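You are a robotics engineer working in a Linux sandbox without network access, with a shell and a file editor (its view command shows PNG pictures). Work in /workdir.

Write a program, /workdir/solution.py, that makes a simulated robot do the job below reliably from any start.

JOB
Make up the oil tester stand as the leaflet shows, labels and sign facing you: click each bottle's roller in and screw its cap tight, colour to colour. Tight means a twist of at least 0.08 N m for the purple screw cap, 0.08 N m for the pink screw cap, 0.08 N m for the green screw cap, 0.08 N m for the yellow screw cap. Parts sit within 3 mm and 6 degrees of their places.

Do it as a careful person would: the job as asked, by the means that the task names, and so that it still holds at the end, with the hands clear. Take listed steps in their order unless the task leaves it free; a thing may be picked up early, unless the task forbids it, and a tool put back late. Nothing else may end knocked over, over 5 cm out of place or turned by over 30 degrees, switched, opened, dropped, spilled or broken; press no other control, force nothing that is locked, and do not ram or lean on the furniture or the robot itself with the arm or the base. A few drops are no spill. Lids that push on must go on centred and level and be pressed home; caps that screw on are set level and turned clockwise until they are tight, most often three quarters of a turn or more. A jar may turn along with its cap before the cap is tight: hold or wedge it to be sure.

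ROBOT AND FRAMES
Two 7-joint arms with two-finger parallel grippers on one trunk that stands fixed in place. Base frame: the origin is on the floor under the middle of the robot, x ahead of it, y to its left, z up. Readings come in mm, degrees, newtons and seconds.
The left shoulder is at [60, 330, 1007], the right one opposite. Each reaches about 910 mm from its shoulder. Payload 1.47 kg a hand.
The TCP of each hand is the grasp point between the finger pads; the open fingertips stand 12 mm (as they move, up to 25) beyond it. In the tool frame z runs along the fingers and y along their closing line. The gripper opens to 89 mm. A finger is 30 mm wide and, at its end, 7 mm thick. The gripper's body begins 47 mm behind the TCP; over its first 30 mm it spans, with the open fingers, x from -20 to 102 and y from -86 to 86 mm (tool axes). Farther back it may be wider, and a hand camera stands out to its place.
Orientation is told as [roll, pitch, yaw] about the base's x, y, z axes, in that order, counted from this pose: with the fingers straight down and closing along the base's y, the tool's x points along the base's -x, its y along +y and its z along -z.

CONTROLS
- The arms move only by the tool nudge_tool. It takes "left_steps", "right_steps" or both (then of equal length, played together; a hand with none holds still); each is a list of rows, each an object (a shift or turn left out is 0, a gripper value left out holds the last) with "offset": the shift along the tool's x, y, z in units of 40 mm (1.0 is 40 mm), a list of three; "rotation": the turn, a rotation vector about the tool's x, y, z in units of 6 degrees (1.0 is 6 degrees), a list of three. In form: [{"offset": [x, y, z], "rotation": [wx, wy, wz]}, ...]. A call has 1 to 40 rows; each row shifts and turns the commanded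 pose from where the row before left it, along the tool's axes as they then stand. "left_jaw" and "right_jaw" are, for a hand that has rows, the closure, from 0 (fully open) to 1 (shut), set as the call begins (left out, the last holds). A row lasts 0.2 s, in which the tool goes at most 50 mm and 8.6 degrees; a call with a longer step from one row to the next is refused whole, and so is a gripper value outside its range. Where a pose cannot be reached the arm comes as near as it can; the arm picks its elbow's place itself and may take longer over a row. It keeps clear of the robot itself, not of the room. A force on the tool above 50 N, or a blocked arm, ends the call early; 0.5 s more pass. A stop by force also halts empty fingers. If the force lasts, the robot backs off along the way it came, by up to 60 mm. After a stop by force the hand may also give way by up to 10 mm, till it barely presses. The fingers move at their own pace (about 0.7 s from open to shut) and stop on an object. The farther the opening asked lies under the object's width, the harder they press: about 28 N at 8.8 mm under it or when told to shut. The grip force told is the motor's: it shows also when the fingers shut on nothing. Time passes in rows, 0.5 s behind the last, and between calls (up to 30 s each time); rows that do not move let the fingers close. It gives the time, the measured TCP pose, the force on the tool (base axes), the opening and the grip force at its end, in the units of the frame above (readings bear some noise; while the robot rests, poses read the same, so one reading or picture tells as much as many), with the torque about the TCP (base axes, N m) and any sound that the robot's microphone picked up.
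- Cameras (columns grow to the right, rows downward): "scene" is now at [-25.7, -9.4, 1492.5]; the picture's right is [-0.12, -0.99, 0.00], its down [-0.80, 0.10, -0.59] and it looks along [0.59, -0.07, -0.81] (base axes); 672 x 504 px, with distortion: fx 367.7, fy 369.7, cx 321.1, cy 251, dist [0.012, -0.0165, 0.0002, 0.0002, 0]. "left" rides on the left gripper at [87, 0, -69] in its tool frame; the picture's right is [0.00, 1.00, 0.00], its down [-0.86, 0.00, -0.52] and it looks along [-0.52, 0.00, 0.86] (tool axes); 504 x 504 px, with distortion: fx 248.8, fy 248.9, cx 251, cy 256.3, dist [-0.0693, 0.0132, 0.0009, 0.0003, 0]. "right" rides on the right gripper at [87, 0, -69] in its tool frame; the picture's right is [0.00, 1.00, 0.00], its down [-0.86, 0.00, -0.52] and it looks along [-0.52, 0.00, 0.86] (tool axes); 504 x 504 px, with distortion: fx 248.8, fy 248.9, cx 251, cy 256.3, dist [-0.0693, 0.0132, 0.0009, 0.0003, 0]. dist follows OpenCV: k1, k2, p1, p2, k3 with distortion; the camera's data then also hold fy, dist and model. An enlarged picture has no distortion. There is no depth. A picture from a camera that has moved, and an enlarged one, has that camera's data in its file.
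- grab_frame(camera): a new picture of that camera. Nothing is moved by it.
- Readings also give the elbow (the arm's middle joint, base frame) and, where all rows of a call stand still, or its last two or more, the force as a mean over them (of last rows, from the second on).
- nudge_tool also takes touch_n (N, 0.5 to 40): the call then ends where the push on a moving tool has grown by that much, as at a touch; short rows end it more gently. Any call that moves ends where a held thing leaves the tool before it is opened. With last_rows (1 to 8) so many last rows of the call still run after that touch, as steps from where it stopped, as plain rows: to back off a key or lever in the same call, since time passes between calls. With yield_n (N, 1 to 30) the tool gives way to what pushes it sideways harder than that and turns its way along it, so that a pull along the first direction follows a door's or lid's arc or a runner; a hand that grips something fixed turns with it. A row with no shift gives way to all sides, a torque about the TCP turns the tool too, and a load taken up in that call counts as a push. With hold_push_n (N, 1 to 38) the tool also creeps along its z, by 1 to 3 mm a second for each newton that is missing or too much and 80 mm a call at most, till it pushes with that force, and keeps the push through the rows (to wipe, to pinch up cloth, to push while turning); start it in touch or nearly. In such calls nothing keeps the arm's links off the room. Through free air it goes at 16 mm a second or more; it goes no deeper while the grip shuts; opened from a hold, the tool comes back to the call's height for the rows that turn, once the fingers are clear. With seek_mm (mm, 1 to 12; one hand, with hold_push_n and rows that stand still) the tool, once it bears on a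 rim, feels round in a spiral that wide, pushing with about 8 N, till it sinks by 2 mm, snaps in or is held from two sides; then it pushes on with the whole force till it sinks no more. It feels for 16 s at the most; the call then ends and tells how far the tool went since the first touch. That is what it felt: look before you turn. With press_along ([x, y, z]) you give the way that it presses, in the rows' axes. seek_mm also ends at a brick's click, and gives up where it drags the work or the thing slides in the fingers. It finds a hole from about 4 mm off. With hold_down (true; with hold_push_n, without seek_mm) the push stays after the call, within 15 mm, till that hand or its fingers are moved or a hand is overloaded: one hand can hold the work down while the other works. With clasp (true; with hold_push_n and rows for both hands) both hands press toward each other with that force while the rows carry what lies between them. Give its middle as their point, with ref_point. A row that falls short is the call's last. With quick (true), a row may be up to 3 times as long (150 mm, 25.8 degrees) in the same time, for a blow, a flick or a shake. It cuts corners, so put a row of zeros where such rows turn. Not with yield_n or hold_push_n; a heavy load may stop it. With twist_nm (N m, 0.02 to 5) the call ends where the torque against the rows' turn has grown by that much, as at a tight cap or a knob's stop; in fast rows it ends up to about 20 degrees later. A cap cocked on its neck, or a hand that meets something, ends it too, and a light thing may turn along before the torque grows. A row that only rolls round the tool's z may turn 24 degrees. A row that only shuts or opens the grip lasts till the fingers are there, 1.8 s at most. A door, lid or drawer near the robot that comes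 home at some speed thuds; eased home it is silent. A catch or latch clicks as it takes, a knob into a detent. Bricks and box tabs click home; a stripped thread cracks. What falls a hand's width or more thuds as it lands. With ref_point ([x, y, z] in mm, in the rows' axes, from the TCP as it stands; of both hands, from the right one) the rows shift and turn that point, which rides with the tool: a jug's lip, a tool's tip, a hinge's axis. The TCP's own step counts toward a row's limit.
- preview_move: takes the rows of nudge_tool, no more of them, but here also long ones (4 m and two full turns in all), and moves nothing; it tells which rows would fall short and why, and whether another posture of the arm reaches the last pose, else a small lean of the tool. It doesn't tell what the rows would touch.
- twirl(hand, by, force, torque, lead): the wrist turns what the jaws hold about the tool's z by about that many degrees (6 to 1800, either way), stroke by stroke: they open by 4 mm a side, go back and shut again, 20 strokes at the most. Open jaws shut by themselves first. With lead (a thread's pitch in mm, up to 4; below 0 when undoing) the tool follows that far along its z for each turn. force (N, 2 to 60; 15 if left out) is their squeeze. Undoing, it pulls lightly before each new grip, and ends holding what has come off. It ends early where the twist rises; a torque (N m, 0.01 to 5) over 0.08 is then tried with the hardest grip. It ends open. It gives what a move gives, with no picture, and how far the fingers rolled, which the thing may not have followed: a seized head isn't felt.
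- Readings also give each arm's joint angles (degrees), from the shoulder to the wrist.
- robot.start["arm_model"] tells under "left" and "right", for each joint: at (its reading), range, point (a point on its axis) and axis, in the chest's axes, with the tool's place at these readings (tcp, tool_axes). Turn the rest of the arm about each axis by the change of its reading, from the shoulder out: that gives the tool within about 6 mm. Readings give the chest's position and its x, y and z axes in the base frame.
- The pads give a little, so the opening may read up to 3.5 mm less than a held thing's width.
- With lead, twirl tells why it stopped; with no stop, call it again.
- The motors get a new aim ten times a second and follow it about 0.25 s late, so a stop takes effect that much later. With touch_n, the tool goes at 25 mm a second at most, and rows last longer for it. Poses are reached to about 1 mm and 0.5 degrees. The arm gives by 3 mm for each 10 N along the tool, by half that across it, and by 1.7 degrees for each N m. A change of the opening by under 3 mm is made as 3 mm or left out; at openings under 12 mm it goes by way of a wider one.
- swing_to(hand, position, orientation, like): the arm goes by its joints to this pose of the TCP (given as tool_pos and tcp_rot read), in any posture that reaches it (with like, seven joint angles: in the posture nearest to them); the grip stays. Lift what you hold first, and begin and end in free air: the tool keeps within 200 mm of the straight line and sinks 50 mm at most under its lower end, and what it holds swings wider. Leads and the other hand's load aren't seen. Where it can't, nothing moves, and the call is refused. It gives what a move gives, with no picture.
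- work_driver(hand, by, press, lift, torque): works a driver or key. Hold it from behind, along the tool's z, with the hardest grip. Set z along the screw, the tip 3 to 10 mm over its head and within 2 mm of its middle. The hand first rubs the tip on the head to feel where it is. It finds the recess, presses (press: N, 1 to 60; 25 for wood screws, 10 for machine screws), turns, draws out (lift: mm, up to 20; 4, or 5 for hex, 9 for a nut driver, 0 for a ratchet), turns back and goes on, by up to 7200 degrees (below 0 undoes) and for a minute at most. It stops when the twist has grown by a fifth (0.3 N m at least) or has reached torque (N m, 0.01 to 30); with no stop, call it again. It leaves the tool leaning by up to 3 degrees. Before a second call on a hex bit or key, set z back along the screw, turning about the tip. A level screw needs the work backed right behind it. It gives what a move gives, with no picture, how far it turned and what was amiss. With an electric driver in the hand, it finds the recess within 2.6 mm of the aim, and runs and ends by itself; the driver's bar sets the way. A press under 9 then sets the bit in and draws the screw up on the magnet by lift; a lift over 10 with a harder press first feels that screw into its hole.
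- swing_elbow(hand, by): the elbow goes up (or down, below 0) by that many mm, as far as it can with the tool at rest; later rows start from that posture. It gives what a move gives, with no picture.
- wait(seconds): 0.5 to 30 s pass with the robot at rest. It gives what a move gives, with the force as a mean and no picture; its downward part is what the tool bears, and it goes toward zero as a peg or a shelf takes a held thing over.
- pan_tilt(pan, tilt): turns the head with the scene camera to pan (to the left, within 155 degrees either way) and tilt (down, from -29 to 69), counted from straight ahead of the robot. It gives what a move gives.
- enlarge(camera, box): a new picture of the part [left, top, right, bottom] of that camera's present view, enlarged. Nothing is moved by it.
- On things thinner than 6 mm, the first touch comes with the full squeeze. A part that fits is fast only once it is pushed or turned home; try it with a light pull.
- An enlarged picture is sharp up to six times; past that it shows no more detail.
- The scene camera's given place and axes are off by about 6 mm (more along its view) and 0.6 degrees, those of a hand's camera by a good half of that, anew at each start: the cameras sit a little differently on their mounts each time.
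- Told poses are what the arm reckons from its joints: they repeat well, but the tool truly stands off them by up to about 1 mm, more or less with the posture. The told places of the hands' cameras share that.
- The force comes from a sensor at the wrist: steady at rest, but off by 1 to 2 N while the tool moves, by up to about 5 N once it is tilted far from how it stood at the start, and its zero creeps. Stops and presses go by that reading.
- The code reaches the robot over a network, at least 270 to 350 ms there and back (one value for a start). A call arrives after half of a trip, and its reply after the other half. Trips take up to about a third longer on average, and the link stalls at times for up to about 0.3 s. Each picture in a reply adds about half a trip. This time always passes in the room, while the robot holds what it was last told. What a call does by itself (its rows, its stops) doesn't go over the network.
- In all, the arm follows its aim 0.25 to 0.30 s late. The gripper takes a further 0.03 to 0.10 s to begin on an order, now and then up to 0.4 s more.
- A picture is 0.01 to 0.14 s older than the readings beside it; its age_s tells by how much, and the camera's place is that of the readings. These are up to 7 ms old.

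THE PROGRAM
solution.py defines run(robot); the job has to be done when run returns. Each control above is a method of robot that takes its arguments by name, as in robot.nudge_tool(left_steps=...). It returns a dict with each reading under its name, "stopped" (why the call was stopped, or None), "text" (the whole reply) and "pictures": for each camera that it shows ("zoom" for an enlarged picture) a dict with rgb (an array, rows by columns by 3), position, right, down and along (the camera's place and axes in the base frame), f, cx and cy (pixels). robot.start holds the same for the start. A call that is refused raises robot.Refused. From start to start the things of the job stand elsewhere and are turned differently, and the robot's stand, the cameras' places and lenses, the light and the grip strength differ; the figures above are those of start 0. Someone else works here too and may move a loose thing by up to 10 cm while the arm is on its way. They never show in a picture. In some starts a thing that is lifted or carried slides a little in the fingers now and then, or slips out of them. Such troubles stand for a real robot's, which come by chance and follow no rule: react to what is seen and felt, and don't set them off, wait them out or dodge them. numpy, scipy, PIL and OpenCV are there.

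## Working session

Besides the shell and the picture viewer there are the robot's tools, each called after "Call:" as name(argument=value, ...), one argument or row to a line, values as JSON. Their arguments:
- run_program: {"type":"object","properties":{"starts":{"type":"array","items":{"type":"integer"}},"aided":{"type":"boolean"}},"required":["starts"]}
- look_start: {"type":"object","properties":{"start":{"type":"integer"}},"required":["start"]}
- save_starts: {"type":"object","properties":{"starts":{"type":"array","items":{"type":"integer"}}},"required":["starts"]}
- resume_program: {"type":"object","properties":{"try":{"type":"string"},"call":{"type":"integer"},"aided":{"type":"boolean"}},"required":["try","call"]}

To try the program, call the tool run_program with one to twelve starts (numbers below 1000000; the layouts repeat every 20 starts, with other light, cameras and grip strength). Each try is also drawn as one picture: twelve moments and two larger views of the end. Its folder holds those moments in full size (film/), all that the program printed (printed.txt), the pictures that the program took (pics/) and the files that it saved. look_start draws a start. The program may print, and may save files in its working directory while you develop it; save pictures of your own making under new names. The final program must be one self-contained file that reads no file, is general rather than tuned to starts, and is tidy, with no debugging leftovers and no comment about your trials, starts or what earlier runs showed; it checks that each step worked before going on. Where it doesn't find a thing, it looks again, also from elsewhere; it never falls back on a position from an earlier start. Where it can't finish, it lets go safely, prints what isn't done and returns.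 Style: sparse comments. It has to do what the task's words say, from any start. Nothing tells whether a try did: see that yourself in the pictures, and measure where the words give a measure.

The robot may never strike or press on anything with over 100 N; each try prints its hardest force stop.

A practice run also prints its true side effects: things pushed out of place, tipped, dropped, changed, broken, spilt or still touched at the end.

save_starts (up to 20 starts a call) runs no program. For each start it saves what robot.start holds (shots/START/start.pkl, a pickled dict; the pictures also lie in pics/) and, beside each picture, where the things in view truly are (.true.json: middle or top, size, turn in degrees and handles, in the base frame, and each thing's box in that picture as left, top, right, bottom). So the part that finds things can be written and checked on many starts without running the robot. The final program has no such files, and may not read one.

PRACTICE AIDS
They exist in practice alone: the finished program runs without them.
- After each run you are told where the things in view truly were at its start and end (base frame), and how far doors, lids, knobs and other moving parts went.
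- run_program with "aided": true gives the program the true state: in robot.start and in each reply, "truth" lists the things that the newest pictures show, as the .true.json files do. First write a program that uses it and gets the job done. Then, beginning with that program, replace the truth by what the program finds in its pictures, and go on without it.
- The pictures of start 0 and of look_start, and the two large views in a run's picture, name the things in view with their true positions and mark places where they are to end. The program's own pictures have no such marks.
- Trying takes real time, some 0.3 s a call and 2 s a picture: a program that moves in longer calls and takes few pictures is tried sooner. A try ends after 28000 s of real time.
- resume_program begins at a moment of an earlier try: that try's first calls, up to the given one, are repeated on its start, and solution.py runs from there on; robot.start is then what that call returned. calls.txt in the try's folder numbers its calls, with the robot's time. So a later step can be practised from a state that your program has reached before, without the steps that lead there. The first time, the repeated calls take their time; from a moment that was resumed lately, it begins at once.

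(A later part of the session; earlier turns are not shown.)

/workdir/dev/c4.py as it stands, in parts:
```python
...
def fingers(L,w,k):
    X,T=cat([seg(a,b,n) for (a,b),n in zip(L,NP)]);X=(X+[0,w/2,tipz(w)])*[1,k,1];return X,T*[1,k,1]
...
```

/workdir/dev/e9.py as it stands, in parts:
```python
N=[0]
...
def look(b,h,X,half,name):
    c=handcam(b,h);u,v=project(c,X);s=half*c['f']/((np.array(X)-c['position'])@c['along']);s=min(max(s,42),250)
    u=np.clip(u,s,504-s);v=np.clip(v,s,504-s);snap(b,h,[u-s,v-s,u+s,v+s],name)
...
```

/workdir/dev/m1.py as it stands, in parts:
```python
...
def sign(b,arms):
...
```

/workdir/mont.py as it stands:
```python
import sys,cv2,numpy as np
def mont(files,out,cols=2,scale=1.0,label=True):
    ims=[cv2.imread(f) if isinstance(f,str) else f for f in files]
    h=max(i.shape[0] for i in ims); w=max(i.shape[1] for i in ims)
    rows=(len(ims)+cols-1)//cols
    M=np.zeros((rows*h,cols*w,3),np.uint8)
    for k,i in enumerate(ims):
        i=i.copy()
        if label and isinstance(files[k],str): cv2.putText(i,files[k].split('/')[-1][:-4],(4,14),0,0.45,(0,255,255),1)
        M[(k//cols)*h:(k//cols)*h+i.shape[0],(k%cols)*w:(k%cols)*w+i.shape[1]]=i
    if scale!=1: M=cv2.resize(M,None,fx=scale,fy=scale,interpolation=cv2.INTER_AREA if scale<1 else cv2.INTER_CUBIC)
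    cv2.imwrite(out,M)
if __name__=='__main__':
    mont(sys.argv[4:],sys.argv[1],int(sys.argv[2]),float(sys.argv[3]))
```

```bash
mkdir -p /workdir/src; cd /workdir
cat > src/1_geometry.py <<'E'
"""Make up the oil tester stand: bottles, rollers, caps, scent strip holder, sign."""
from dataclasses import dataclass, replace
from functools import cached_property
from itertools import product

import cv2
import numpy as np
from scipy.spatial.transform import Rotation

# Lengths are in mm, angles in degrees, forces in N.

# ---------------------------------------------------------------- geometry

UP = np.array([0.0, 0.0, 1.0])


def vec(*values):
    return np.array(values, float)


def norm(v):
    return np.linalg.norm(v, axis=-1)


def wrap(angle, period=360):
    return (angle + period / 2) % period - period / 2


def turn(axis, angle):
    return Rotation.from_euler(axis, angle, degrees=True).as_matrix()


def heading(yaw):
    return turn("z", yaw)[:, 0]


def bearing(v):
    return float(np.degrees(np.arctan2(v[1], v[0])))


def grid(*axes):
    return np.array(list(product(*axes)), float)


def steps(reach, step):
    return np.arange(-reach, reach + step / 2, step)


class Pose:
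    def __init__(self, p=(0, 0, 0), R=np.eye(3)):
        self.p, self.R = np.array(p, float), R

    def __call__(self, points):
        return np.asarray(points, float) @ self.R.T + self.p

    def __matmul__(self, other):
        return Pose(self(other.p), self.R @ other.R)

    def inverse(self):
        return Pose(-self.p @ self.R, self.R.T)

    def shifted(self, offset):
        return Pose(self.p + offset, self.R)

    @property
    def yaw(self):
        return bearing(self.R[:, 0])


def line(a, b, n):
    """Edge samples: n pairs of a point and one a little farther along."""
    a, b = vec(*a), vec(*b)
    points = np.linspace(a, b, n)
    return np.stack([points, points + 0.1 * (b - a) / norm(b - a)], 1)


def rectangle(x, y, z, half_x, half_y, spacing=3.0, corner=1.5):
    sides = []
    for k in (1, -1):
        ends = k * vec(half_x - corner, half_y - corner)
        sides.append(line((-ends[0], -k * half_y, 0), (ends[0], -k * half_y, 0), int(2 * half_x / spacing)))
        sides.append(line((k * half_x, -ends[1], 0), (k * half_x, ends[1], 0), int(2 * half_y / spacing)))
    return np.vstack(sides) + vec(x, y, z)


def ring(radius, z, n=16):
    angles = np.arange(n) * 2 * np.pi / n
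    return np.c_[radius * np.cos(angles), radius * np.sin(angles), np.full(n, z)]


def circle(radius, z, n=48):
    points = ring(radius, z, n)
    return np.stack([points, points + 0.1 * np.cross(UP, points) / radius], 1)


def block(xs, ys, zs, spacing):
    """Points that fill a box."""
    return grid(*(np.linspace(a, b, int(np.ceil((b - a) / spacing)) + 1) for a, b in (xs, ys, zs)))

E
cat > src/2_pictures.py <<'E'

# ---------------------------------------------------------------- pictures

def sample(image, uv, border=cv2.BORDER_REPLICATE):
    flat = np.float32(uv).reshape(-1, 2)
    maps = np.pad(flat, ((0, -len(flat) % 1024), (0, 0))).reshape(-1, 1024, 2)
    values = cv2.remap(image, maps, None, cv2.INTER_LINEAR, borderMode=border)
    return values.reshape(-1, *image.shape[2:])[:len(flat)].reshape(*uv.shape[:-1], *image.shape[2:])


class View:
    """An enlarged (pinhole) picture with the pose of its camera."""

    def __init__(self, picture, correction=Pose(), balance=1.0):
        axes = np.c_[picture["right"], picture["down"], picture["along"]]
        self.eye = Pose(picture["position"], Rotation.from_matrix(axes).as_matrix()) @ correction
        self.f, self.centre = picture["f"], vec(picture["cx"], picture["cy"])
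        self.rgb = cv2.GaussianBlur(np.float32(picture["rgb"] * balance), (0, 0), 0.8)

    def project(self, points):
        q = (points - self.eye.p) @ self.eye.R
        return self.centre + self.f * q[..., :2] / np.maximum(q[..., 2:], 1)

    def unproject(self, uv, z):
        ray = self.eye.R @ np.r_[(uv - self.centre) / self.f, 1]
        return self.eye.p + ray * (z - self.eye.p[2]) / ray[2]

    def scale(self, point):
        return self.f / ((point - self.eye.p) @ self.eye.R[:, 2])

    def shows(self, uv, margin=3):
        return np.all((uv > margin) & (uv < vec(*self.rgb.shape[1::-1]) - 1 - margin), -1)

    @cached_property
    def tone(self):
        return np.sqrt(self.rgb) * 16


def find_edges(image, uv, normals, reach):
    """Offset and strength of the best edge along each normal; in a one-channel image only rising ones count."""
    offsets = steps(np.ceil(reach) + 1, 0.5)
    along = normals[:, ::-1] * vec(-1, 1)
    spots = uv[:, None, None] + offsets[:, None, None] * normals[:, None, None] + vec(-2, 0, 2)[:, None] * along[:, None, None]
    profile = sample(image, spots).mean(2)
    slope = profile[:, 2:] - profile[:, :-2]
    slope, offsets = slope if image.ndim == 2 else norm(slope), offsets[1:-1]
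    inner = slope[:, 1:-1]
    peaks = np.where((inner >= slope[:, :-2]) & (inner >= slope[:, 2:]), inner, 0)
    best = np.argmax(peaks * np.exp(-0.5 * (offsets[1:-1] / reach) ** 2), 1)
    rows = np.arange(len(best))
    before, top, after = slope[rows, best], slope[rows, best + 1], slope[rows, best + 2]
    fine = 0.25 * (after - before) / np.maximum(2 * top - before - after, 1e-3)
    return offsets[best + 1] + np.clip(fine, -0.5, 0.5), peaks[rows, best]


def project_edges(view, edges):
    uv = view.project(edges)
    along = uv[:, 1] - uv[:, 0]
    return uv[:, 0], along[:, ::-1] * vec(-1, 1) / np.maximum(norm(along), 1e-9)[:, None]


def fit_edges(shots, pose, spread, reaches, faintest=4.0):
    """Move a pose till its edges lie on those in the pictures; also tell the share that do.

    Each shot is (view, image, edges); spread gives how far each shift and turn may be off.
    """
    start, x = pose, np.zeros(6)
    prior = np.diag(1 / np.maximum(spread, 1e-4) ** 2)

    def moved(x):
        return Pose(start.p + x[:3], Rotation.from_rotvec(x[3:], degrees=True).as_matrix() @ start.R)

    for reach in reaches:
        slopes, gaps, count = [], [], 0
        for view, image, edges in shots:
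            edges = edges(view, pose) if callable(edges) else edges
            uv, normals = project_edges(view, pose(edges))
            scale = view.scale(pose(edges[:, 0].mean(0)))
            offset, strength = find_edges(image, uv, normals, max(1.5, reach * scale))
            shown = view.shows(uv)
            keep = shown & (strength > faintest)
            count += shown.sum()
            nudged = [view.project(moved(x + 0.01 * e)(edges[:, 0])) for e in np.eye(6)]
            slopes.append(np.stack([((n - uv) * normals).sum(1) / 0.01 for n in nudged], 1)[keep] / scale)
            gaps.append(offset[keep] / scale)
        slopes, gaps, change = np.vstack(slopes), np.concatenate(gaps), np.zeros(6)
        for width in (1.0, 0.6, 0.35, 0.25, 0.25):
            weighted = slopes.T / (1 + ((gaps - slopes @ change) / (width * reach)) ** 2) / 0.3 ** 2
            change = np.linalg.solve(weighted @ slopes + prior, weighted @ gaps - prior @ x)
        x = x + change
        pose = moved(x)
    return pose, np.sum(abs(gaps - slopes @ change) < 0.7 * reaches[-1]) / max(count, 1)


def best_shift(shots, pose, shifts):
    """The shift of a pose that lays its edges on the strongest rising edges."""
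    total = 0
    for view, image, edges in shots:
        edges = pose(edges)
        normals = project_edges(view, edges)[1] * 0.4 * view.scale(edges[:, 0].mean(0))
        uv = view.project(edges[:, 0] + shifts[:, None])
        rise = sample(image, uv + normals) - sample(image, uv - normals)
        total = total + np.tanh(rise / 15).sum(1)
    return pose.shifted(shifts[np.argmax(total)])

E
cat > src/3_calib.py <<'E'

# ---------------------------------------------------------------- hand camera

# Outline of a finger: ends of each edge as (tool x, outward from the pad, tool z from the tip) and its samples.
FINGER_EDGES = (
    ((10, 0.16, -1.29), (-10, 0.16, -1.29), 14),
    ((-14.36, 0.17, -7), (-14.36, 0.17, -22), 12),
    ((16.31, 7.13, -18), (16.31, 7.13, -5), 14),
    ((16.1, 6, -2.22), (16.1, 3, -2.22), 5),
    ((8.24, 14.12, -30), (8.24, 14.12, -13), 12),
)


def fingertip(width):
    """How far the fingertips stand beyond the TCP at this opening."""
    return np.sqrt(55 ** 2 - (width / 2 - 9) ** 2) - 29.9


def finger_edges(width, side):
    edges = [line(a, b, n) if side > 0 else line(b, a, n) for a, b, n in FINGER_EDGES]
    return (np.vstack(edges) + vec(0, width / 2, fingertip(width))) * vec(1, side, 1)


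def camera_correction(pictures, mount):
    """How the camera truly sits, from (view, opening, side) pictures of the fingers."""
    shots = []
    for view, width, side in pictures:
        view.eye = Pose()
        shots.append((view, view.tone.mean(2), mount.inverse()(finger_edges(width, side))))
    pose = best_shift(shots, Pose(), grid(steps(9, 0.75), steps(9, 0.75), steps(12, 1.5)))
    pose, share = fit_edges(shots, pose, vec(4, 4, 6, 0.4, 0.4, 0.4), (2, 1.2, 0.8, 0.5, 0.4, 0.4))
    return pose.inverse(), share


# ---------------------------------------------------------------- the stand

# The stand's frame lies in the middle of its top, x away from the robot.
COLOURS = ("purple", "pink", "green", "yellow")
STAND_HEIGHT = 30
PATCH = {colour: vec(-44, 115 - 58 * k, 0) for k, colour in enumerate(COLOURS)}
SOCKET = {colour: vec(-18, 115 - 58 * k, -20) for k, colour in enumerate(COLOURS)}
HOLE = vec(-5, -118, -14)
SLOT = vec(40, 28, -16)
PATCH_EDGES = np.vstack([rectangle(*p, 6, 15) for p in PATCH.values()])
STAND_EDGES = np.vstack([PATCH_EDGES, rectangle(*SLOT[:2], -2, 1.5, 61.4, 4, 1.3)]
                        + [rectangle(x, y, -2, 13.5, 13.5) for x, y, _ in SOCKET.values()])
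E
cat > dev/lib.py <<'E'
import glob,pickle,sys,time,os
import numpy as np
np.set_printoptions(precision=2,suppress=True,linewidth=200)
for _f in sorted(glob.glob('/workdir/src/*.py')): exec(compile(open(_f).read(),_f,'exec'),globals())
def load(f): return pickle.load(open(f,'rb'))
def files(run,pat,h=None): return [f for f in sorted(glob.glob(f'{run}/*_{pat}.pkl')) if h is None or load(f)['cam']==h]
def tool_of(d):
    h=d['cam'];s=d['state'];return Pose(s[h+'_tool_pos'],Rotation.from_euler('xyz',s[h+'_tcp_rot'],degrees=True).as_matrix()@np.diag([-1.,1,-1]))
RUNS=sorted(glob.glob('/workdir/runs/028_*'))
def dots(im,uv,col=(0,255,255),z=1,r=1):
    for u in np.reshape(uv,(-1,2)): cv2.circle(im,tuple(((u+.5)*z-.5).round().astype(int)),r,col,-1)
def bgr(v,z=1,g=0.7): return cv2.resize((255*np.clip(v.rgb[:,:,::-1]/255.,0,1)**g).astype(np.uint8),None,fx=z,fy=z,interpolation=cv2.INTER_CUBIC)
sys.path.insert(0,'/workdir')
from mont import mont
def tr(d,name):
    for t in d['truth'] or []:
        if name in t['name']: return t
E
cat > dev/t1.py <<'E'
from lib import *
CAL={}
for run in RUNS:
  for h in('left','right'):
    D=[load(f) for f in files(run,'finger',h)];mount=tool_of(D[-1]).inverse()@View(D[-1]).eye;t=time.time()
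    c,share=camera_correction([(View(d),d['state'][h+'_gripper_width'],s) for d,s in zip(D,(1,-1,1,-1))],mount)
    CAL[run,h]=(c.p,c.R,mount.p,mount.R);out=[]
    for n in('stand','standnear'):
        v=View(load(files(run,n,h)[0]),c);p,sh=fit_edges([(v,v.tone,STAND_EDGES)],Pose((737,10,779)),vec(5,5,5,0,0,3),(2,1.2,.8,.8));out+=[p.p-[737,10,779],round(p.yaw,2),round(sh,2)]
    print(run[-2:],h[0],c.p,Rotation.from_matrix(c.R).as_rotvec(degrees=True),round(share,2),*out,round(time.time()-t,1))
pickle.dump(CAL,open('/workdir/dev/cal2.pkl','wb'))
E
cd dev; python3 t1.py
```

```text
11 l [-2.78 -1.91 -9.77] [0.   0.11 0.17] 1.0 [0.84 0.25 0.18] 0.06 0.83 [ 0.91  0.46 -0.43] -0.0 0.88 0.2
11 r [-1.39 -1.5  -0.34] [0.04 0.03 0.15] 1.0 [ 2.25 -1.54  1.49] -0.05 0.85 [ 1.67 -0.97  1.09] -0.05 0.89 0.2
12 l [ 2.68  1.75 -4.66] [ 0.13  0.01 -0.13] 0.99 [ 1.3  -0.14  1.07] 0.15 0.87 [1.25 0.41 0.58] 0.16 0.9 0.2
12 r [ 3.62  0.24 -2.03] [ 0.27 -0.1  -0.26] 1.0 [1.12 0.35 1.04] -0.11 0.9 [0.85 0.46 1.07] -0.13 0.94 0.2
13 l [ 2.03 -4.36  5.75] [0.35 0.16 0.08] 1.0 [ 0.04  0.33 -0.46] -0.03 0.83 [ 0.22  0.65 -0.36] -0.11 0.92 0.2
13 r [ 5.07 -0.02 -0.06] [ 0.26 -0.04  0.03] 1.0 [ 1.33 -0.22 -0.18] -0.0 0.94 [ 0.78 -0.27  0.05] -0.03 0.84 0.2
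14 l [2.15 1.44 5.77] [ 0.12 -0.11 -0.31] 0.99 [ 1.42 -0.11  2.3 ] -0.35 0.54 [2.02 0.08 1.71] 0.16 0.95 0.2
14 r [ 4.81 -0.16 -1.84] [0.09 0.09 0.42] 1.0 [ 1.61 -0.33  0.81] -0.09 0.92 [ 1.54 -0.33  0.61] -0.08 0.98 0.2
15 l [-1.51  2.28 -0.62] [ 0.21 -0.18 -0.27] 1.0 [ 1.06 -0.68  0.2 ] 0.14 0.91 [ 0.61 -0.33 -0.21] 0.11 0.95 0.2
15 r [ 0.31  2.79 -0.61] [ 0.17 -0.03  0.06] 1.0 [1.24 0.48 0.24] 0.07 0.84 [0.78 0.45 0.4 ] 0.13 0.83 0.2
16 l [-0.3   1.93  2.29] [ 0.22  0.06 -0.17] 1.0 [ 0.6  -0.01  0.52] 0.02 0.92 [0.49 0.14 0.32] 0.03 0.94 0.2
16 r [-2.12 -0.78 -3.85] [0.21 0.05 0.04] 1.0 [0.65 0.75 0.11] 0.03 0.83 [ 0.7   0.71 -0.  ] -0.04 0.9 0.2
```

```bash
cd /workdir/dev; cat >> lib.py <<'E'
def cal(run,h):
    c=load('/workdir/dev/cal2.pkl')[run,h];return Pose(c[0],c[1]),Pose(c[2],c[3])
def view(f,**k):
    d=load(f);v=View(d,cal(os.path.dirname(f),d['cam'])[0],**k);v.d=d;return v
E
cat > t2.py <<'E'
from lib import *
E={}
for run in RUNS:
  for f in files(run,'hoverstand_*')+files(run,'stand*'):
    v=view(f);p,sh=fit_edges([(v,v.tone,STAND_EDGES)],Pose((737,10,779)),vec(5,5,5,0,0,3),(2,1.2,.8,.8))
    T=tool_of(v.d);k=(v.d['cam'],os.path.basename(f)[4:-4],int(round(bearing(T.R[:,0])/10)*10))
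    E.setdefault(k,[]).append(np.r_[p.p-[737,10,779],p.yaw,sh])
for k in sorted(E): print(k,len(E[k]),np.mean(E[k],0),np.std(E[k],0))
E
python3 t2.py
```

```text
('left', 'hoverstand_bottle', 0) 12 [0.49 0.13 0.34 0.   0.79] [0.42 0.47 0.63 0.08 0.08]
('left', 'hoverstand_cap', -30) 6 [ 0.7  -0.08 -0.3   0.05  0.79] [0.51 0.63 0.98 0.08 0.05]
('left', 'hoverstand_roller', -30) 6 [ 0.69 -0.52  0.32  0.02  0.84] [0.64 0.32 0.5  0.03 0.02]
('left', 'hoverstand_roller', -20) 5 [ 0.88 -0.3   0.14  0.07  0.84] [0.31 0.23 1.14 0.06 0.06]
('left', 'stand', 0) 6 [ 0.88 -0.06  0.63 -0.    0.82] [0.47 0.33 0.87 0.17 0.13]
('left', 'standfull', 0) 6 [ 1.57 -0.08 -0.24  0.15  0.59] [0.87 0.52 1.34 0.05 0.09]
('left', 'standnear', 0) 6 [0.92 0.24 0.27 0.06 0.92] [0.59 0.32 0.74 0.1  0.03]
('right', 'hoverstand_bottle', 0) 5 [ 1.1  -0.07  1.04  0.24  0.74] [0.8  0.42 0.51 0.51 0.07]
('right', 'hoverstand_cap', 20) 5 [ 0.89  0.25  0.05 -0.23  0.75] [0.39 0.39 1.58 0.45 0.12]
('right', 'hoverstand_cap', 30) 5 [ 1.03  0.51  0.34 -0.03  0.73] [0.6  0.35 0.9  0.05 0.06]
('right', 'hoverstand_holder', 70) 3 [ 0.48  0.89  0.71 -0.15  0.56] [0.84 0.33 0.34 0.08 0.02]
('right', 'hoverstand_holder', 80) 3 [ 0.81  1.13  0.81 -0.11  0.69] [0.17 0.33 0.21 0.04 0.06]
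('right', 'hoverstand_roller', 30) 6 [ 0.91  0.37  0.1  -0.03  0.81] [0.28 0.21 1.49 0.05 0.07]
('right', 'stand', 0) 6 [ 1.36 -0.09  0.58 -0.03  0.88] [0.49 0.75 0.58 0.06 0.04]
('right', 'standfull', 0) 6 [1.63 0.05 0.43 0.04 0.62] [0.72 0.45 1.13 0.13 0.13]
('right', 'standnear', 0) 6 [ 1.05  0.01  0.54 -0.04  0.9 ] [0.4  0.59 0.44 0.08 0.05]
```

```bash
cd /workdir/dev; cat > t3.py <<'E'
from lib import *
import lib
from scipy.optimize import least_squares
# per camera: best correction from stand views + fingers; then finger lines refit
FE=np.array([[a,b] for a,b,n in FINGER_EDGES],float);NN=[n for *_,n in FINGER_EDGES]
AX=[(1,2),(0,1),(0,1),(0,2),(0,1)]
def setL(a):
    L=FE.copy()
    for i,ax in enumerate(AX): L[i][:,ax]+=a[2*i:2*i+2]
    lib.FINGER_EDGES=tuple((l[0],l[1],n) for l,n in zip(L,NN));return L
def P6(x): return Pose(x[:3],Rotation.from_rotvec(x[3:],degrees=True).as_matrix())
keys=[(r,h) for r in RUNS for h in('left','right')];X0=np.array([np.r_[cal(*k)[0].p,Rotation.from_matrix(cal(*k)[0].R).as_rotvec(degrees=True)] for k in keys])
FO=[];SO=[]
for i,(run,h) in enumerate(keys):
    c,mount=cal(run,h)
    for f,s in zip(files(run,'finger',h),(1,-1,1,-1)):
        v=view(f);w=v.d['state'][h+'_gripper_width'];v.eye=mount@c;uv,n=project_edges(v,finger_edges(w,s));o,st=find_edges(v.tone.mean(2),uv,n,4);v.rgb=None;del v.tone
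        FO.append((i,v,mount,w,s,uv+o[:,None]*n,n,st>4))
    for f in files(run,'hoverstand_*',h)+files(run,'stand',h)+files(run,'standnear',h):
        v=view(f);p,sh=fit_edges([(v,v.tone,STAND_EDGES)],Pose((737,10,779)),vec(5,5,5,0,0,3),(2,1.2,.8,.8))
        E=PATCH_EDGES if 0 else STAND_EDGES;uv,n=project_edges(v,p(E));o,st=find_edges(v.tone,uv,n,1.5);ok=(st>4)&v.shows(uv)&(abs(o)<1);v.rgb=None;del v.tone
        SO.append((i,v,v.eye@c.inverse(),E[ok,0],(uv+o[:,None]*n)[ok],n[ok]))
def res(x):
    setL(x[:10]);X=x[12:].reshape(-1,6);C=[P6(y) for y in X];r=[x[:10]*1.0,x[10:12]*3,(X/[4,4,5,.2,.2,.2]).ravel()*0.6]
    for i,v,m,w,s,q,n,ok in FO: v.eye=m@C[i];r.append(((v.project(finger_edges(w,s)[:,0])-q)*n).sum(1)[ok]*0.6)
    for i,v,e,E,q,n in SO: v.eye=e@C[i];r.append(((v.project(E+[737+x[10],10+x[11],779])-q)*n).sum(1)/v.scale(vec(737,10,779))*0.12)
    return np.concatenate(r)
o=least_squares(res,np.r_[np.zeros(12),X0.ravel()],loss='soft_l1',f_scale=.5,max_nfev=10);print(setL(o.x[:10]).round(2).tolist(),o.x[10:12]);X=o.x[12:].reshape(-1,6);print((X-X0).mean(0),(X-X0).std(0),X.mean(0),X.std(0))
E
time python3 t3.py
```

```text
[[[10.0, -0.02, -1.56], [-10.0, -0.02, -1.56]], [[-14.54, -0.02, -7.0], [-14.54, -0.02, -22.0]], [[15.96, 6.88, -18.0], [15.96, 6.88, -5.0]], [[15.53, 6.0, -2.26], [15.53, 3.0, -2.26]], [[7.88, 13.86, -30.0], [7.88, 13.86, -13.0]]] [ 0.15 -0.  ]
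[-0.    0.39  0.54 -0.09 -0.   -0.  ] [0.16 0.28 0.1  0.16 0.07 0.02] [ 1.04  0.54 -0.29  0.08  0.   -0.02] [2.57 1.91 4.1  0.24 0.14 0.2 ]
real	0m9.377s
user	0m11.258s
sys	0m0.172s
```

```bash
cd /workdir; python3 - <<'E'
s=open('src/3_calib.py').read()
a=s.index('FINGER_EDGES = (');b=s.index('def fingertip')
s=s[:a]+'''FINGER_EDGES = (
    ((10, 0, -1.56), (-10, 0, -1.56), 14),
    ((-14.54, 0, -7), (-14.54, 0, -22), 12),
    ((15.96, 6.88, -18), (15.96, 6.88, -5), 14),
    ((15.53, 6, -2.26), (15.53, 3, -2.26), 5),
    ((7.88, 13.86, -30), (7.88, 13.86, -13), 12),
)


'''+s[b:]
s=s.replace("vec(4, 4, 6, 0.4, 0.4, 0.4)","vec(4, 4, 6, 0.3, 0.3, 0.3)")
open('src/3_calib.py','w').write(s)
E
cd dev; python3 t1.py | cut -c1-150; python3 t2.py
cat > t4.py <<'E'
from lib import *
def face(v,o,a,b,w,h,s=5):
    g=np.mgrid[0:h*s,0:w*s];X=np.array(o)+g[1][...,None]/s*np.array(a)+g[0][...,None]/s*np.array(b)
    im=sample(v.rgb,v.project(X));im=(255*(im/255)**.6).astype(np.uint8)[:,:,::-1].copy()
    for k in range(0,h,10): cv2.line(im,(0,k*s),(8,k*s),(255,255,0))
    for k in range(0,w,10): cv2.line(im,(k*s,0),(k*s,8),(255,255,0))
    return im
R=RUNS[4];v=view(files(R,'held_sign_other')[0]);ims=[]
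for y in(-49,9.3): ims.append(face(v,[719.3-13,y+20,759+80],[0,-1,0],[0,0,-1],40,80,8))
ims.append(face(v,[719+20,-49-13,759+80],[-1,0,0],[0,0,-1],40,80,8))
v=view(files(R,'survey')[1]);ims.append(face(v,[808,255+70,881],[0,-1,0],[0,0,-1],140,128,5))
cv2.imwrite('/tmp/a.png',np.hstack(ims))
E
python3 t4.py
```

```text
11 l [-2.87 -1.35 -9.34] [0.   0.13 0.14] 0.99 [ 0.32  0.26 -0.25] 0.1 0.83 [ 0.38  0.46 -0.92] 0.03 0.89 0.2
11 r [-1.36 -0.98  0.09] [0.01 0.02 0.15] 1.0 [ 1.63 -1.51  1.04] -0.04 0.86 [ 1.06 -0.96  0.66] -0.05 0.89 0.2
12 l [ 2.84  2.3  -4.25] [ 0.13 -0.05 -0.1 ] 1.0 [ 0.74 -0.04  0.61] 0.11 0.87 [0.7  0.47 0.17] 0.12 0.9 0.2
12 r [ 3.47  0.74 -1.63] [ 0.25 -0.04 -0.27] 1.0 [0.53 0.29 0.44] -0.08 0.9 [0.26 0.42 0.58] -0.11 0.94 0.2
13 l [ 1.88 -4.03  6.3 ] [0.21 0.22 0.04] 1.0 [-0.88  0.24 -1.12] 0.02 0.78 [-0.6   0.61 -1.1 ] -0.07 0.91 0.2
13 r [4.95 0.31 0.47] [0.13 0.   0.01] 1.0 [ 0.43 -0.17 -1.1 ] 0.01 0.95 [-0.03 -0.25 -0.64] 0.0 0.84 0.2
14 l [2.33 1.93 6.18] [ 0.08 -0.19 -0.28] 1.0 [1.41 0.32 1.96] 0.18 0.91 [1.37 0.17 1.24] 0.12 0.95 0.2
14 r [ 4.74  0.23 -1.34] [-0.01  0.11  0.4 ] 1.0 [ 0.79 -0.27  0.03] -0.07 0.92 [ 0.78 -0.31 -0.02] -0.07 0.98 0.2
15 l [-1.52  2.47  0.01] [ 0.   -0.17 -0.25] 1.0 [-0.06 -0.77 -0.91] 0.13 0.92 [-0.35 -0.36 -1.12] 0.1 0.95 0.2
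15 r [ 0.32  3.02 -0.  ] [-0.01 -0.04  0.06] 1.0 [ 0.2   0.56 -0.74] 0.07 0.82 [-0.11  0.49 -0.37] 0.13 0.83 0.2
16 l [-0.29  2.16  2.88] [ 0.03  0.06 -0.16] 1.0 [-0.47 -0.07 -0.44] 0.02 0.92 [-0.44  0.11 -0.48] 0.03 0.94 0.2
16 r [-2.17 -0.46 -3.29] [0.08 0.07 0.04] 1.0 [-0.24  0.77 -0.82] 0.04 0.82 [-0.11  0.71 -0.77] -0.03 0.88 0.2
('left', 'hoverstand_bottle', 0) 12 [-0.06  0.1  -0.03  0.03  0.82] [0.74 0.41 0.73 0.04 0.04]
('left', 'hoverstand_cap', -30) 6 [0.05 0.13 0.04 0.05 0.81] [0.88 0.25 0.55 0.06 0.04]
('left', 'hoverstand_roller', -30) 6 [-0.06 -0.08  0.05  0.01  0.84] [0.81 0.3  0.56 0.02 0.02]
('left', 'hoverstand_roller', -20) 5 [ 0.05 -0.04 -0.24  0.06  0.84] [0.47 0.21 1.15 0.04 0.06]
('left', 'stand', 0) 6 [ 0.18 -0.01 -0.03  0.09  0.87] [0.76 0.37 1.04 0.06 0.05]
('left', 'standfull', 0) 6 [ 0.85 -0.04 -1.02  0.19  0.58] [1.15 0.48 1.43 0.12 0.09]
('left', 'standnear', 0) 6 [ 0.18  0.24 -0.37  0.05  0.92] [0.71 0.32 0.84 0.07 0.03]
('right', 'hoverstand_bottle', 0) 5 [ 0.3  -0.18  0.56  0.02  0.78] [0.74 0.48 0.69 0.16 0.04]
('right', 'hoverstand_cap', 20) 5 [ 0.19 -0.2  -0.56 -0.03  0.78] [0.5  0.52 1.93 0.09 0.07]
('right', 'hoverstand_cap', 30) 5 [ 0.43  0.13  0.37 -0.01  0.75] [0.79 0.19 0.5  0.05 0.04]
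('right', 'hoverstand_holder', 70) 3 [ 0.3   0.22 -0.08 -0.18  0.56] [0.87 0.4  0.52 0.07 0.02]
('right', 'hoverstand_holder', 80) 3 [ 0.65  0.51  0.1  -0.12  0.7 ] [0.15 0.31 0.33 0.04 0.06]
('right', 'hoverstand_roller', 30) 6 [ 0.33 -0.12  0.45 -0.01  0.84] [0.66 0.25 0.45 0.04 0.03]
('right', 'stand', 0) 6 [ 0.56 -0.06 -0.19 -0.01  0.88] [0.57 0.75 0.76 0.06 0.05]
('right', 'standfull', 0) 6 [ 0.78 -0.13  0.14  0.04  0.65] [0.75 0.71 0.56 0.1  0.08]
('right', 'standnear', 0) 6 [ 0.31  0.02 -0.09 -0.02  0.89] [0.46 0.58 0.56 0.07 0.05]
```

View /tmp/a.png

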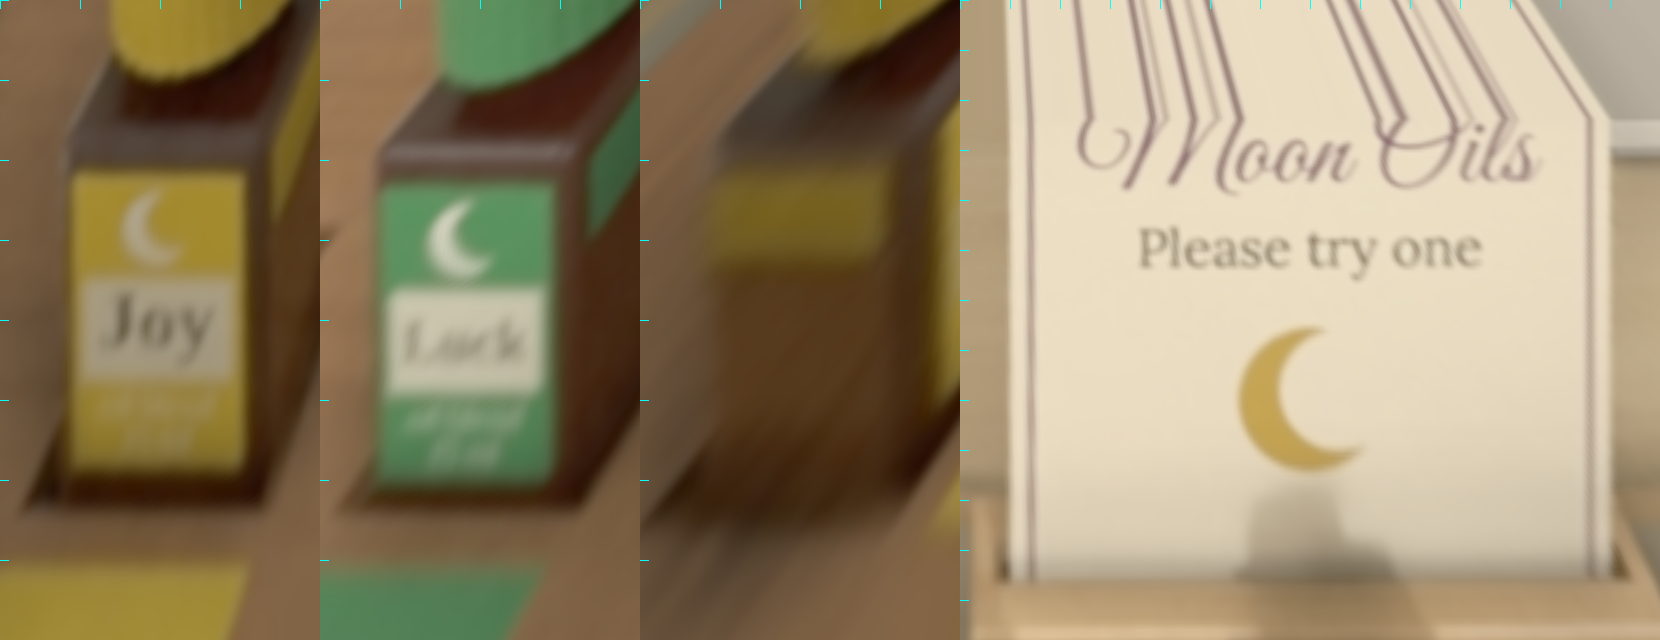

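```bash
cd /workdir/dev; cat > t5.py <<'E'
from lib import *
import collections
S=Pose((737,10,779));st=collections.defaultdict(list)
def col(v,P):
    uv=v.project(np.array(P,float));ok=v.shows(uv);return np.median(sample(v.rgb,uv[ok]),0) if ok.mean()>.9 else None
def hsv(c): h=cv2.cvtColor(np.float32(c)[None,None]/255,cv2.COLOR_RGB2HSV)[0,0];return [wrap(h[0]-120)+120,h[1],h[2]]
for run in RUNS:
  for h in('left','right'):
    v=view(files(run,'stand',h)[0]);P=np.array([col(v,S(p+grid([-3,0,3],[-9,0,9],[0]))) for p in PATCH.values()]);m=P.mean(0);mat=col(v,S(grid([-70,-90,-110],steps(100,20),[-30])))
    g=vec(118,100,82)/m;print(run[-2:],h[0],m.round(),mat.round(),(mat*g).round())
    for f in files(run,'survey',h)+files(run,'pre_[crh]*',h):
        v=view(f,balance=g);add=lambda k,P:(lambda c:c is not None and st[k].append(hsv(c)))(col(v,P))
        if 'survey' in f:
            for k,p in PATCH.items(): add('patch '+k,S(p+grid([-3,0,3],[-9,0,9],[0])))
            add('stand',S(grid([10,20],[-60,60],[0])));add('mat',grid([620,640],[60,-60] ,[749]));sg=1 if h=='left' else -1
            add('mat2',grid([630],[10+sg*180],[749]));add('table',grid([600,700],[10+sg*360],[740]));add('rack',grid([602],[10+sg*243],[761]));add('rim',grid([569],[10+sg*243],[749]))
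            if sg>0: add('moon',[[808,265,801]]);add('sign',[[808,295,801]]);add('signwood',[[799,255,767]])
        for t in v.d['truth']:
            c=vec(*t['centre']);n=t['name']
            if 'survey' not in f and (norm(v.project(c)-252)>60): continue
            if c[1]*(1 if h=='left' else -1)<150 and 'survey' in f: continue
            u=v.eye.p-c;u[2]=0;u/=norm(u)
            if 'cap' in n:
                add(n,c+ring(6,16.5))
                if 'survey' in f: add(n+' side',[c+u*11.5])
            if 'roller' in n: add(n,c+ring(6.5,6));add(n+' ball',c+ring(2,11))
            if 'holder' in n and 'survey' in f: add('holder side',[c+u*15-[0,0,15]]);add('strips',c+grid([-4,0,4],[-4,0,4],[28]))
            if 'bottle' in n and 'survey' in f:
                B=Pose(c-[0,0,38],turn('z',t['yaw']+90));add('glass top',B(ring(11,62)));add('glass low',B(grid([-13],[-6,0,6],[8,14])));add(n+' label',B(grid([-13],[-8,8],[24,27,50,55])));add('cream',B(grid([-13],[-7,7],[33.5,43])))
for k in sorted(st): a=np.array(st[k]);print(f'{k:26}',len(a),*['%s %.2f %.2f %.2f |'%(c,*np.percentile(a[:,i],[0,50,100])) for i,c in enumerate('HSV')])
E
python3 t5.py
```

```text
11 l [109.  84.  67.] [109.  97.  74.] [118. 115.  91.]
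11 r [109.  83.  67.] [111.  99.  75.] [120. 119.  92.]
12 l [118.  89.  70.] [119. 103.  79.] [120. 115.  92.]
12 r [134. 101.  82.] [132. 113.  88.] [116. 112.  88.]
13 l [112.  87.  72.] [111. 101.  82.] [118. 115.  93.]
13 r [100.  75.  62.] [99. 86. 69.] [117. 115.  90.]
14 l [116.  86.  66.] [119. 101.  76.] [121. 118.  94.]
14 r [108.  83.  67.] [108.  97.  74.] [118. 116.  90.]
15 l [121.  94.  72.] [126. 110.  83.] [122. 118.  94.]
15 r [129. 105.  86.] [132. 122.  96.] [121. 116.  92.]
16 l [98. 81. 68.] [98. 93. 76.] [119. 115.  92.]
16 r [92. 70. 58.] [89. 79. 62.] [114. 113.  87.]
calm blend bottle label    12 H 274.20 279.46 286.18 | S 0.37 0.46 0.53 | V 0.17 0.21 0.26 |
cream                      48 H 12.56 43.28 101.99 | S 0.15 0.24 0.47 | V 0.25 0.60 0.88 |
glass low                  48 H 20.86 28.16 37.87 | S 0.30 0.47 0.66 | V 0.11 0.19 0.30 |
glass top                  48 H 15.22 20.89 31.94 | S 0.47 0.56 0.77 | V 0.08 0.12 0.19 |
green roller               18 H 78.59 94.34 115.94 | S 0.43 0.50 0.56 | V 0.21 0.25 0.31 |
green roller ball          18 H 77.68 86.84 97.12 | S 0.21 0.23 0.26 | V 0.31 0.37 0.45 |
green screw cap            18 H 125.05 126.46 127.93 | S 0.51 0.52 0.54 | V 0.36 0.46 0.51 |
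green screw cap side       12 H 111.53 118.39 122.41 | S 0.40 0.43 0.49 | V 0.33 0.40 0.44 |
holder side                12 H 43.65 44.22 46.57 | S 0.75 0.76 0.78 | V 0.28 0.31 0.37 |
joy blend bottle label     12 H 49.27 49.80 50.80 | S 0.71 0.76 0.81 | V 0.57 0.71 0.83 |
love blend bottle label    12 H -13.84 -12.02 -7.28 | S 0.39 0.42 0.44 | V 0.44 0.49 0.58 |
luck blend bottle label    12 H 112.84 124.31 129.79 | S 0.44 0.49 0.54 | V 0.36 0.44 0.50 |
mat                        12 H 50.24 54.16 58.41 | S 0.21 0.22 0.24 | V 0.44 0.49 0.56 |
mat2                       24 H 48.54 52.81 55.11 | S 0.19 0.23 0.30 | V 0.32 0.43 0.62 |
moon                       12 H 43.22 43.98 44.80 | S 0.72 0.73 0.74 | V 0.48 0.59 0.65 |
patch green                12 H 124.59 125.96 127.45 | S 0.50 0.51 0.53 | V 0.38 0.41 0.48 |
patch pink                 7 H -17.09 -15.38 -13.50 | S 0.41 0.42 0.43 | V 0.63 0.70 0.78 |
patch purple               12 H 265.97 267.05 267.82 | S 0.50 0.52 0.53 | V 0.40 0.49 0.53 |
patch yellow               6 H 47.80 48.34 48.85 | S 0.79 0.80 0.81 | V 0.57 0.61 0.71 |
pink roller                12 H -2.56 0.01 10.33 | S 0.36 0.40 0.40 | V 0.37 0.42 0.50 |
pink roller ball           12 H 2.34 4.74 7.97 | S 0.24 0.26 0.28 | V 0.45 0.49 0.60 |
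pink screw cap             12 H -16.87 -15.71 -14.45 | S 0.42 0.43 0.44 | V 0.58 0.71 0.77 |
pink screw cap side        12 H -14.63 -10.71 -4.71 | S 0.39 0.40 0.42 | V 0.38 0.57 0.72 |
purple roller              17 H -31.46 281.59 298.48 | S 0.24 0.33 0.54 | V 0.32 0.40 0.45 |
purple roller ball         17 H 262.44 273.87 284.86 | S 0.09 0.13 0.16 | V 0.44 0.62 0.68 |
purple screw cap           17 H 269.04 270.26 271.78 | S 0.49 0.51 0.55 | V 0.30 0.35 0.41 |
purple screw cap side      12 H 270.87 274.86 278.76 | S 0.31 0.39 0.44 | V 0.21 0.26 0.35 |
rack                       24 H 36.50 38.11 40.27 | S 0.43 0.47 0.52 | V 0.37 0.52 0.74 |
rim                        24 H 37.17 40.43 43.26 | S 0.35 0.44 0.48 | V 0.30 0.46 0.73 |
sign                       12 H 53.21 59.03 61.68 | S 0.15 0.16 0.18 | V 0.65 0.80 0.87 |
signwood                   12 H 36.47 37.34 38.48 | S 0.47 0.50 0.54 | V 0.30 0.38 0.44 |
stand                      6 H 27.44 28.06 29.93 | S 0.60 0.61 0.61 | V 0.43 0.44 0.51 |
strips                     12 H 48.25 57.25 67.45 | S 0.14 0.21 0.28 | V 0.17 0.32 0.53 |
table                      24 H 41.68 45.27 47.88 | S 0.31 0.35 0.38 | V 0.41 0.54 0.74 |
yellow roller              18 H 44.83 45.93 48.47 | S 0.61 0.68 0.84 | V 0.50 0.63 0.73 |
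yellow roller ball         18 H 44.43 46.76 48.20 | S 0.31 0.36 0.40 | V 0.54 0.73 0.85 |
yellow screw cap           19 H 45.33 46.70 48.04 | S 0.76 0.79 0.86 | V 0.42 0.46 0.63 |
yellow screw cap side      12 H 41.95 44.78 47.52 | S 0.71 0.76 0.79 | V 0.22 0.29 0.42 |
```

```bash
cd /workdir; python3 - <<'E'
s=open('src/2_pictures.py').read()
s=s.replace('''        return np.sqrt(self.rgb) * 16
''','''        return np.sqrt(self.rgb) * 16

    @cached_property
    def shades(self):
        """For each shade, how well each pixel shows it (0 to 1)."""
        hue, saturation, value = cv2.split(cv2.cvtColor(self.rgb / 255, cv2.COLOR_RGB2HSV))
        small = cv2.resize(np.uint8(np.clip(value * 255, 0, 255)), None, fx=0.25, fy=0.25, interpolation=cv2.INTER_AREA)
        light = value / cv2.resize(cv2.medianBlur(small, 41) / np.float32(255), value.shape[::-1]).clip(0.05)

        def near(centre, full, none):
            return ramp(abs(wrap(hue - centre)), none, full)

        glass = near(10, 25, 38) * ramp(light, 0.66, 0.48)
        shades = {
            "purple": near(275, 35, 60) * ramp(saturation, 0.08, 0.2),
            "pink": near(350, 20, 32) * ramp(saturation, 0.15, 0.27) * ramp(light, 0.45, 0.6),
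            "green": near(125, 45, 60) * ramp(saturation, 0.15, 0.28),
            "yellow": near(48, 8, 13) * ramp(saturation, 0.52, 0.66),
            "glass": np.maximum(glass, ramp(light, 0.36, 0.26)),
            "pale": ramp(saturation, 0.33, 0.24) * ramp(light, 1.0, 1.25),
        }
        for colour in COLOURS:
            shades["glass"] *= 1 - shades[colour] * (colour != "pink")
        return shades
''')
s=s.replace('''def sample(''','''def ramp(x, zero, one):
    return np.clip((x - zero) / (one - zero), 0, 1)


def sample(''')
open('src/2_pictures.py','w').write(s)
s=open('src/3_calib.py').read()
s+='''

def white_balance(view, stand):
    """Gains that give the stand's four colour patches their usual mean colour."""
    spots = [stand(p + grid(steps(3, 3), steps(9, 3), [0])) for p in PATCH.values()]
    return vec(118, 100, 82) / np.mean([np.median(sample(view.rgb, view.project(s)), 0) for s in spots], 0)
'''
open('src/3_calib.py','w').write(s)
E
cd dev; cat >> lib.py <<'E'
_B={}
def bview(f):
    d=load(f);k=(os.path.dirname(f),d['cam'])
    if k not in _B: _B[k]=white_balance(view(files(k[0],'stand',k[1])[0]),Pose((737,10,779)))
    return view(f,balance=_B[k])
def shadeim(v):
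    C={'purple':(255,0,150),'pink':(180,120,255),'green':(0,200,0),'yellow':(0,220,255),'glass':(0,0,200),'pale':(255,255,255)}
    return np.uint8(np.clip(sum(v.shades[k][...,None]*np.array(c) for k,c in C.items()),0,255))
E
python3 - <<'E'
from lib import *
F=[files(RUNS[0],'survey')[0],files(RUNS[0],'survey')[3],files(RUNS[5],'survey')[2],files(RUNS[2],'dropped')[0],files(RUNS[2],'dropped')[1]]
V=[bview(f) for f in F];mont([bgr(v)[:400] for v in V]+[shadeim(v)[:400] for v in V],'/tmp/a.png',5,0.8)
E
```

```text
(no output)
```

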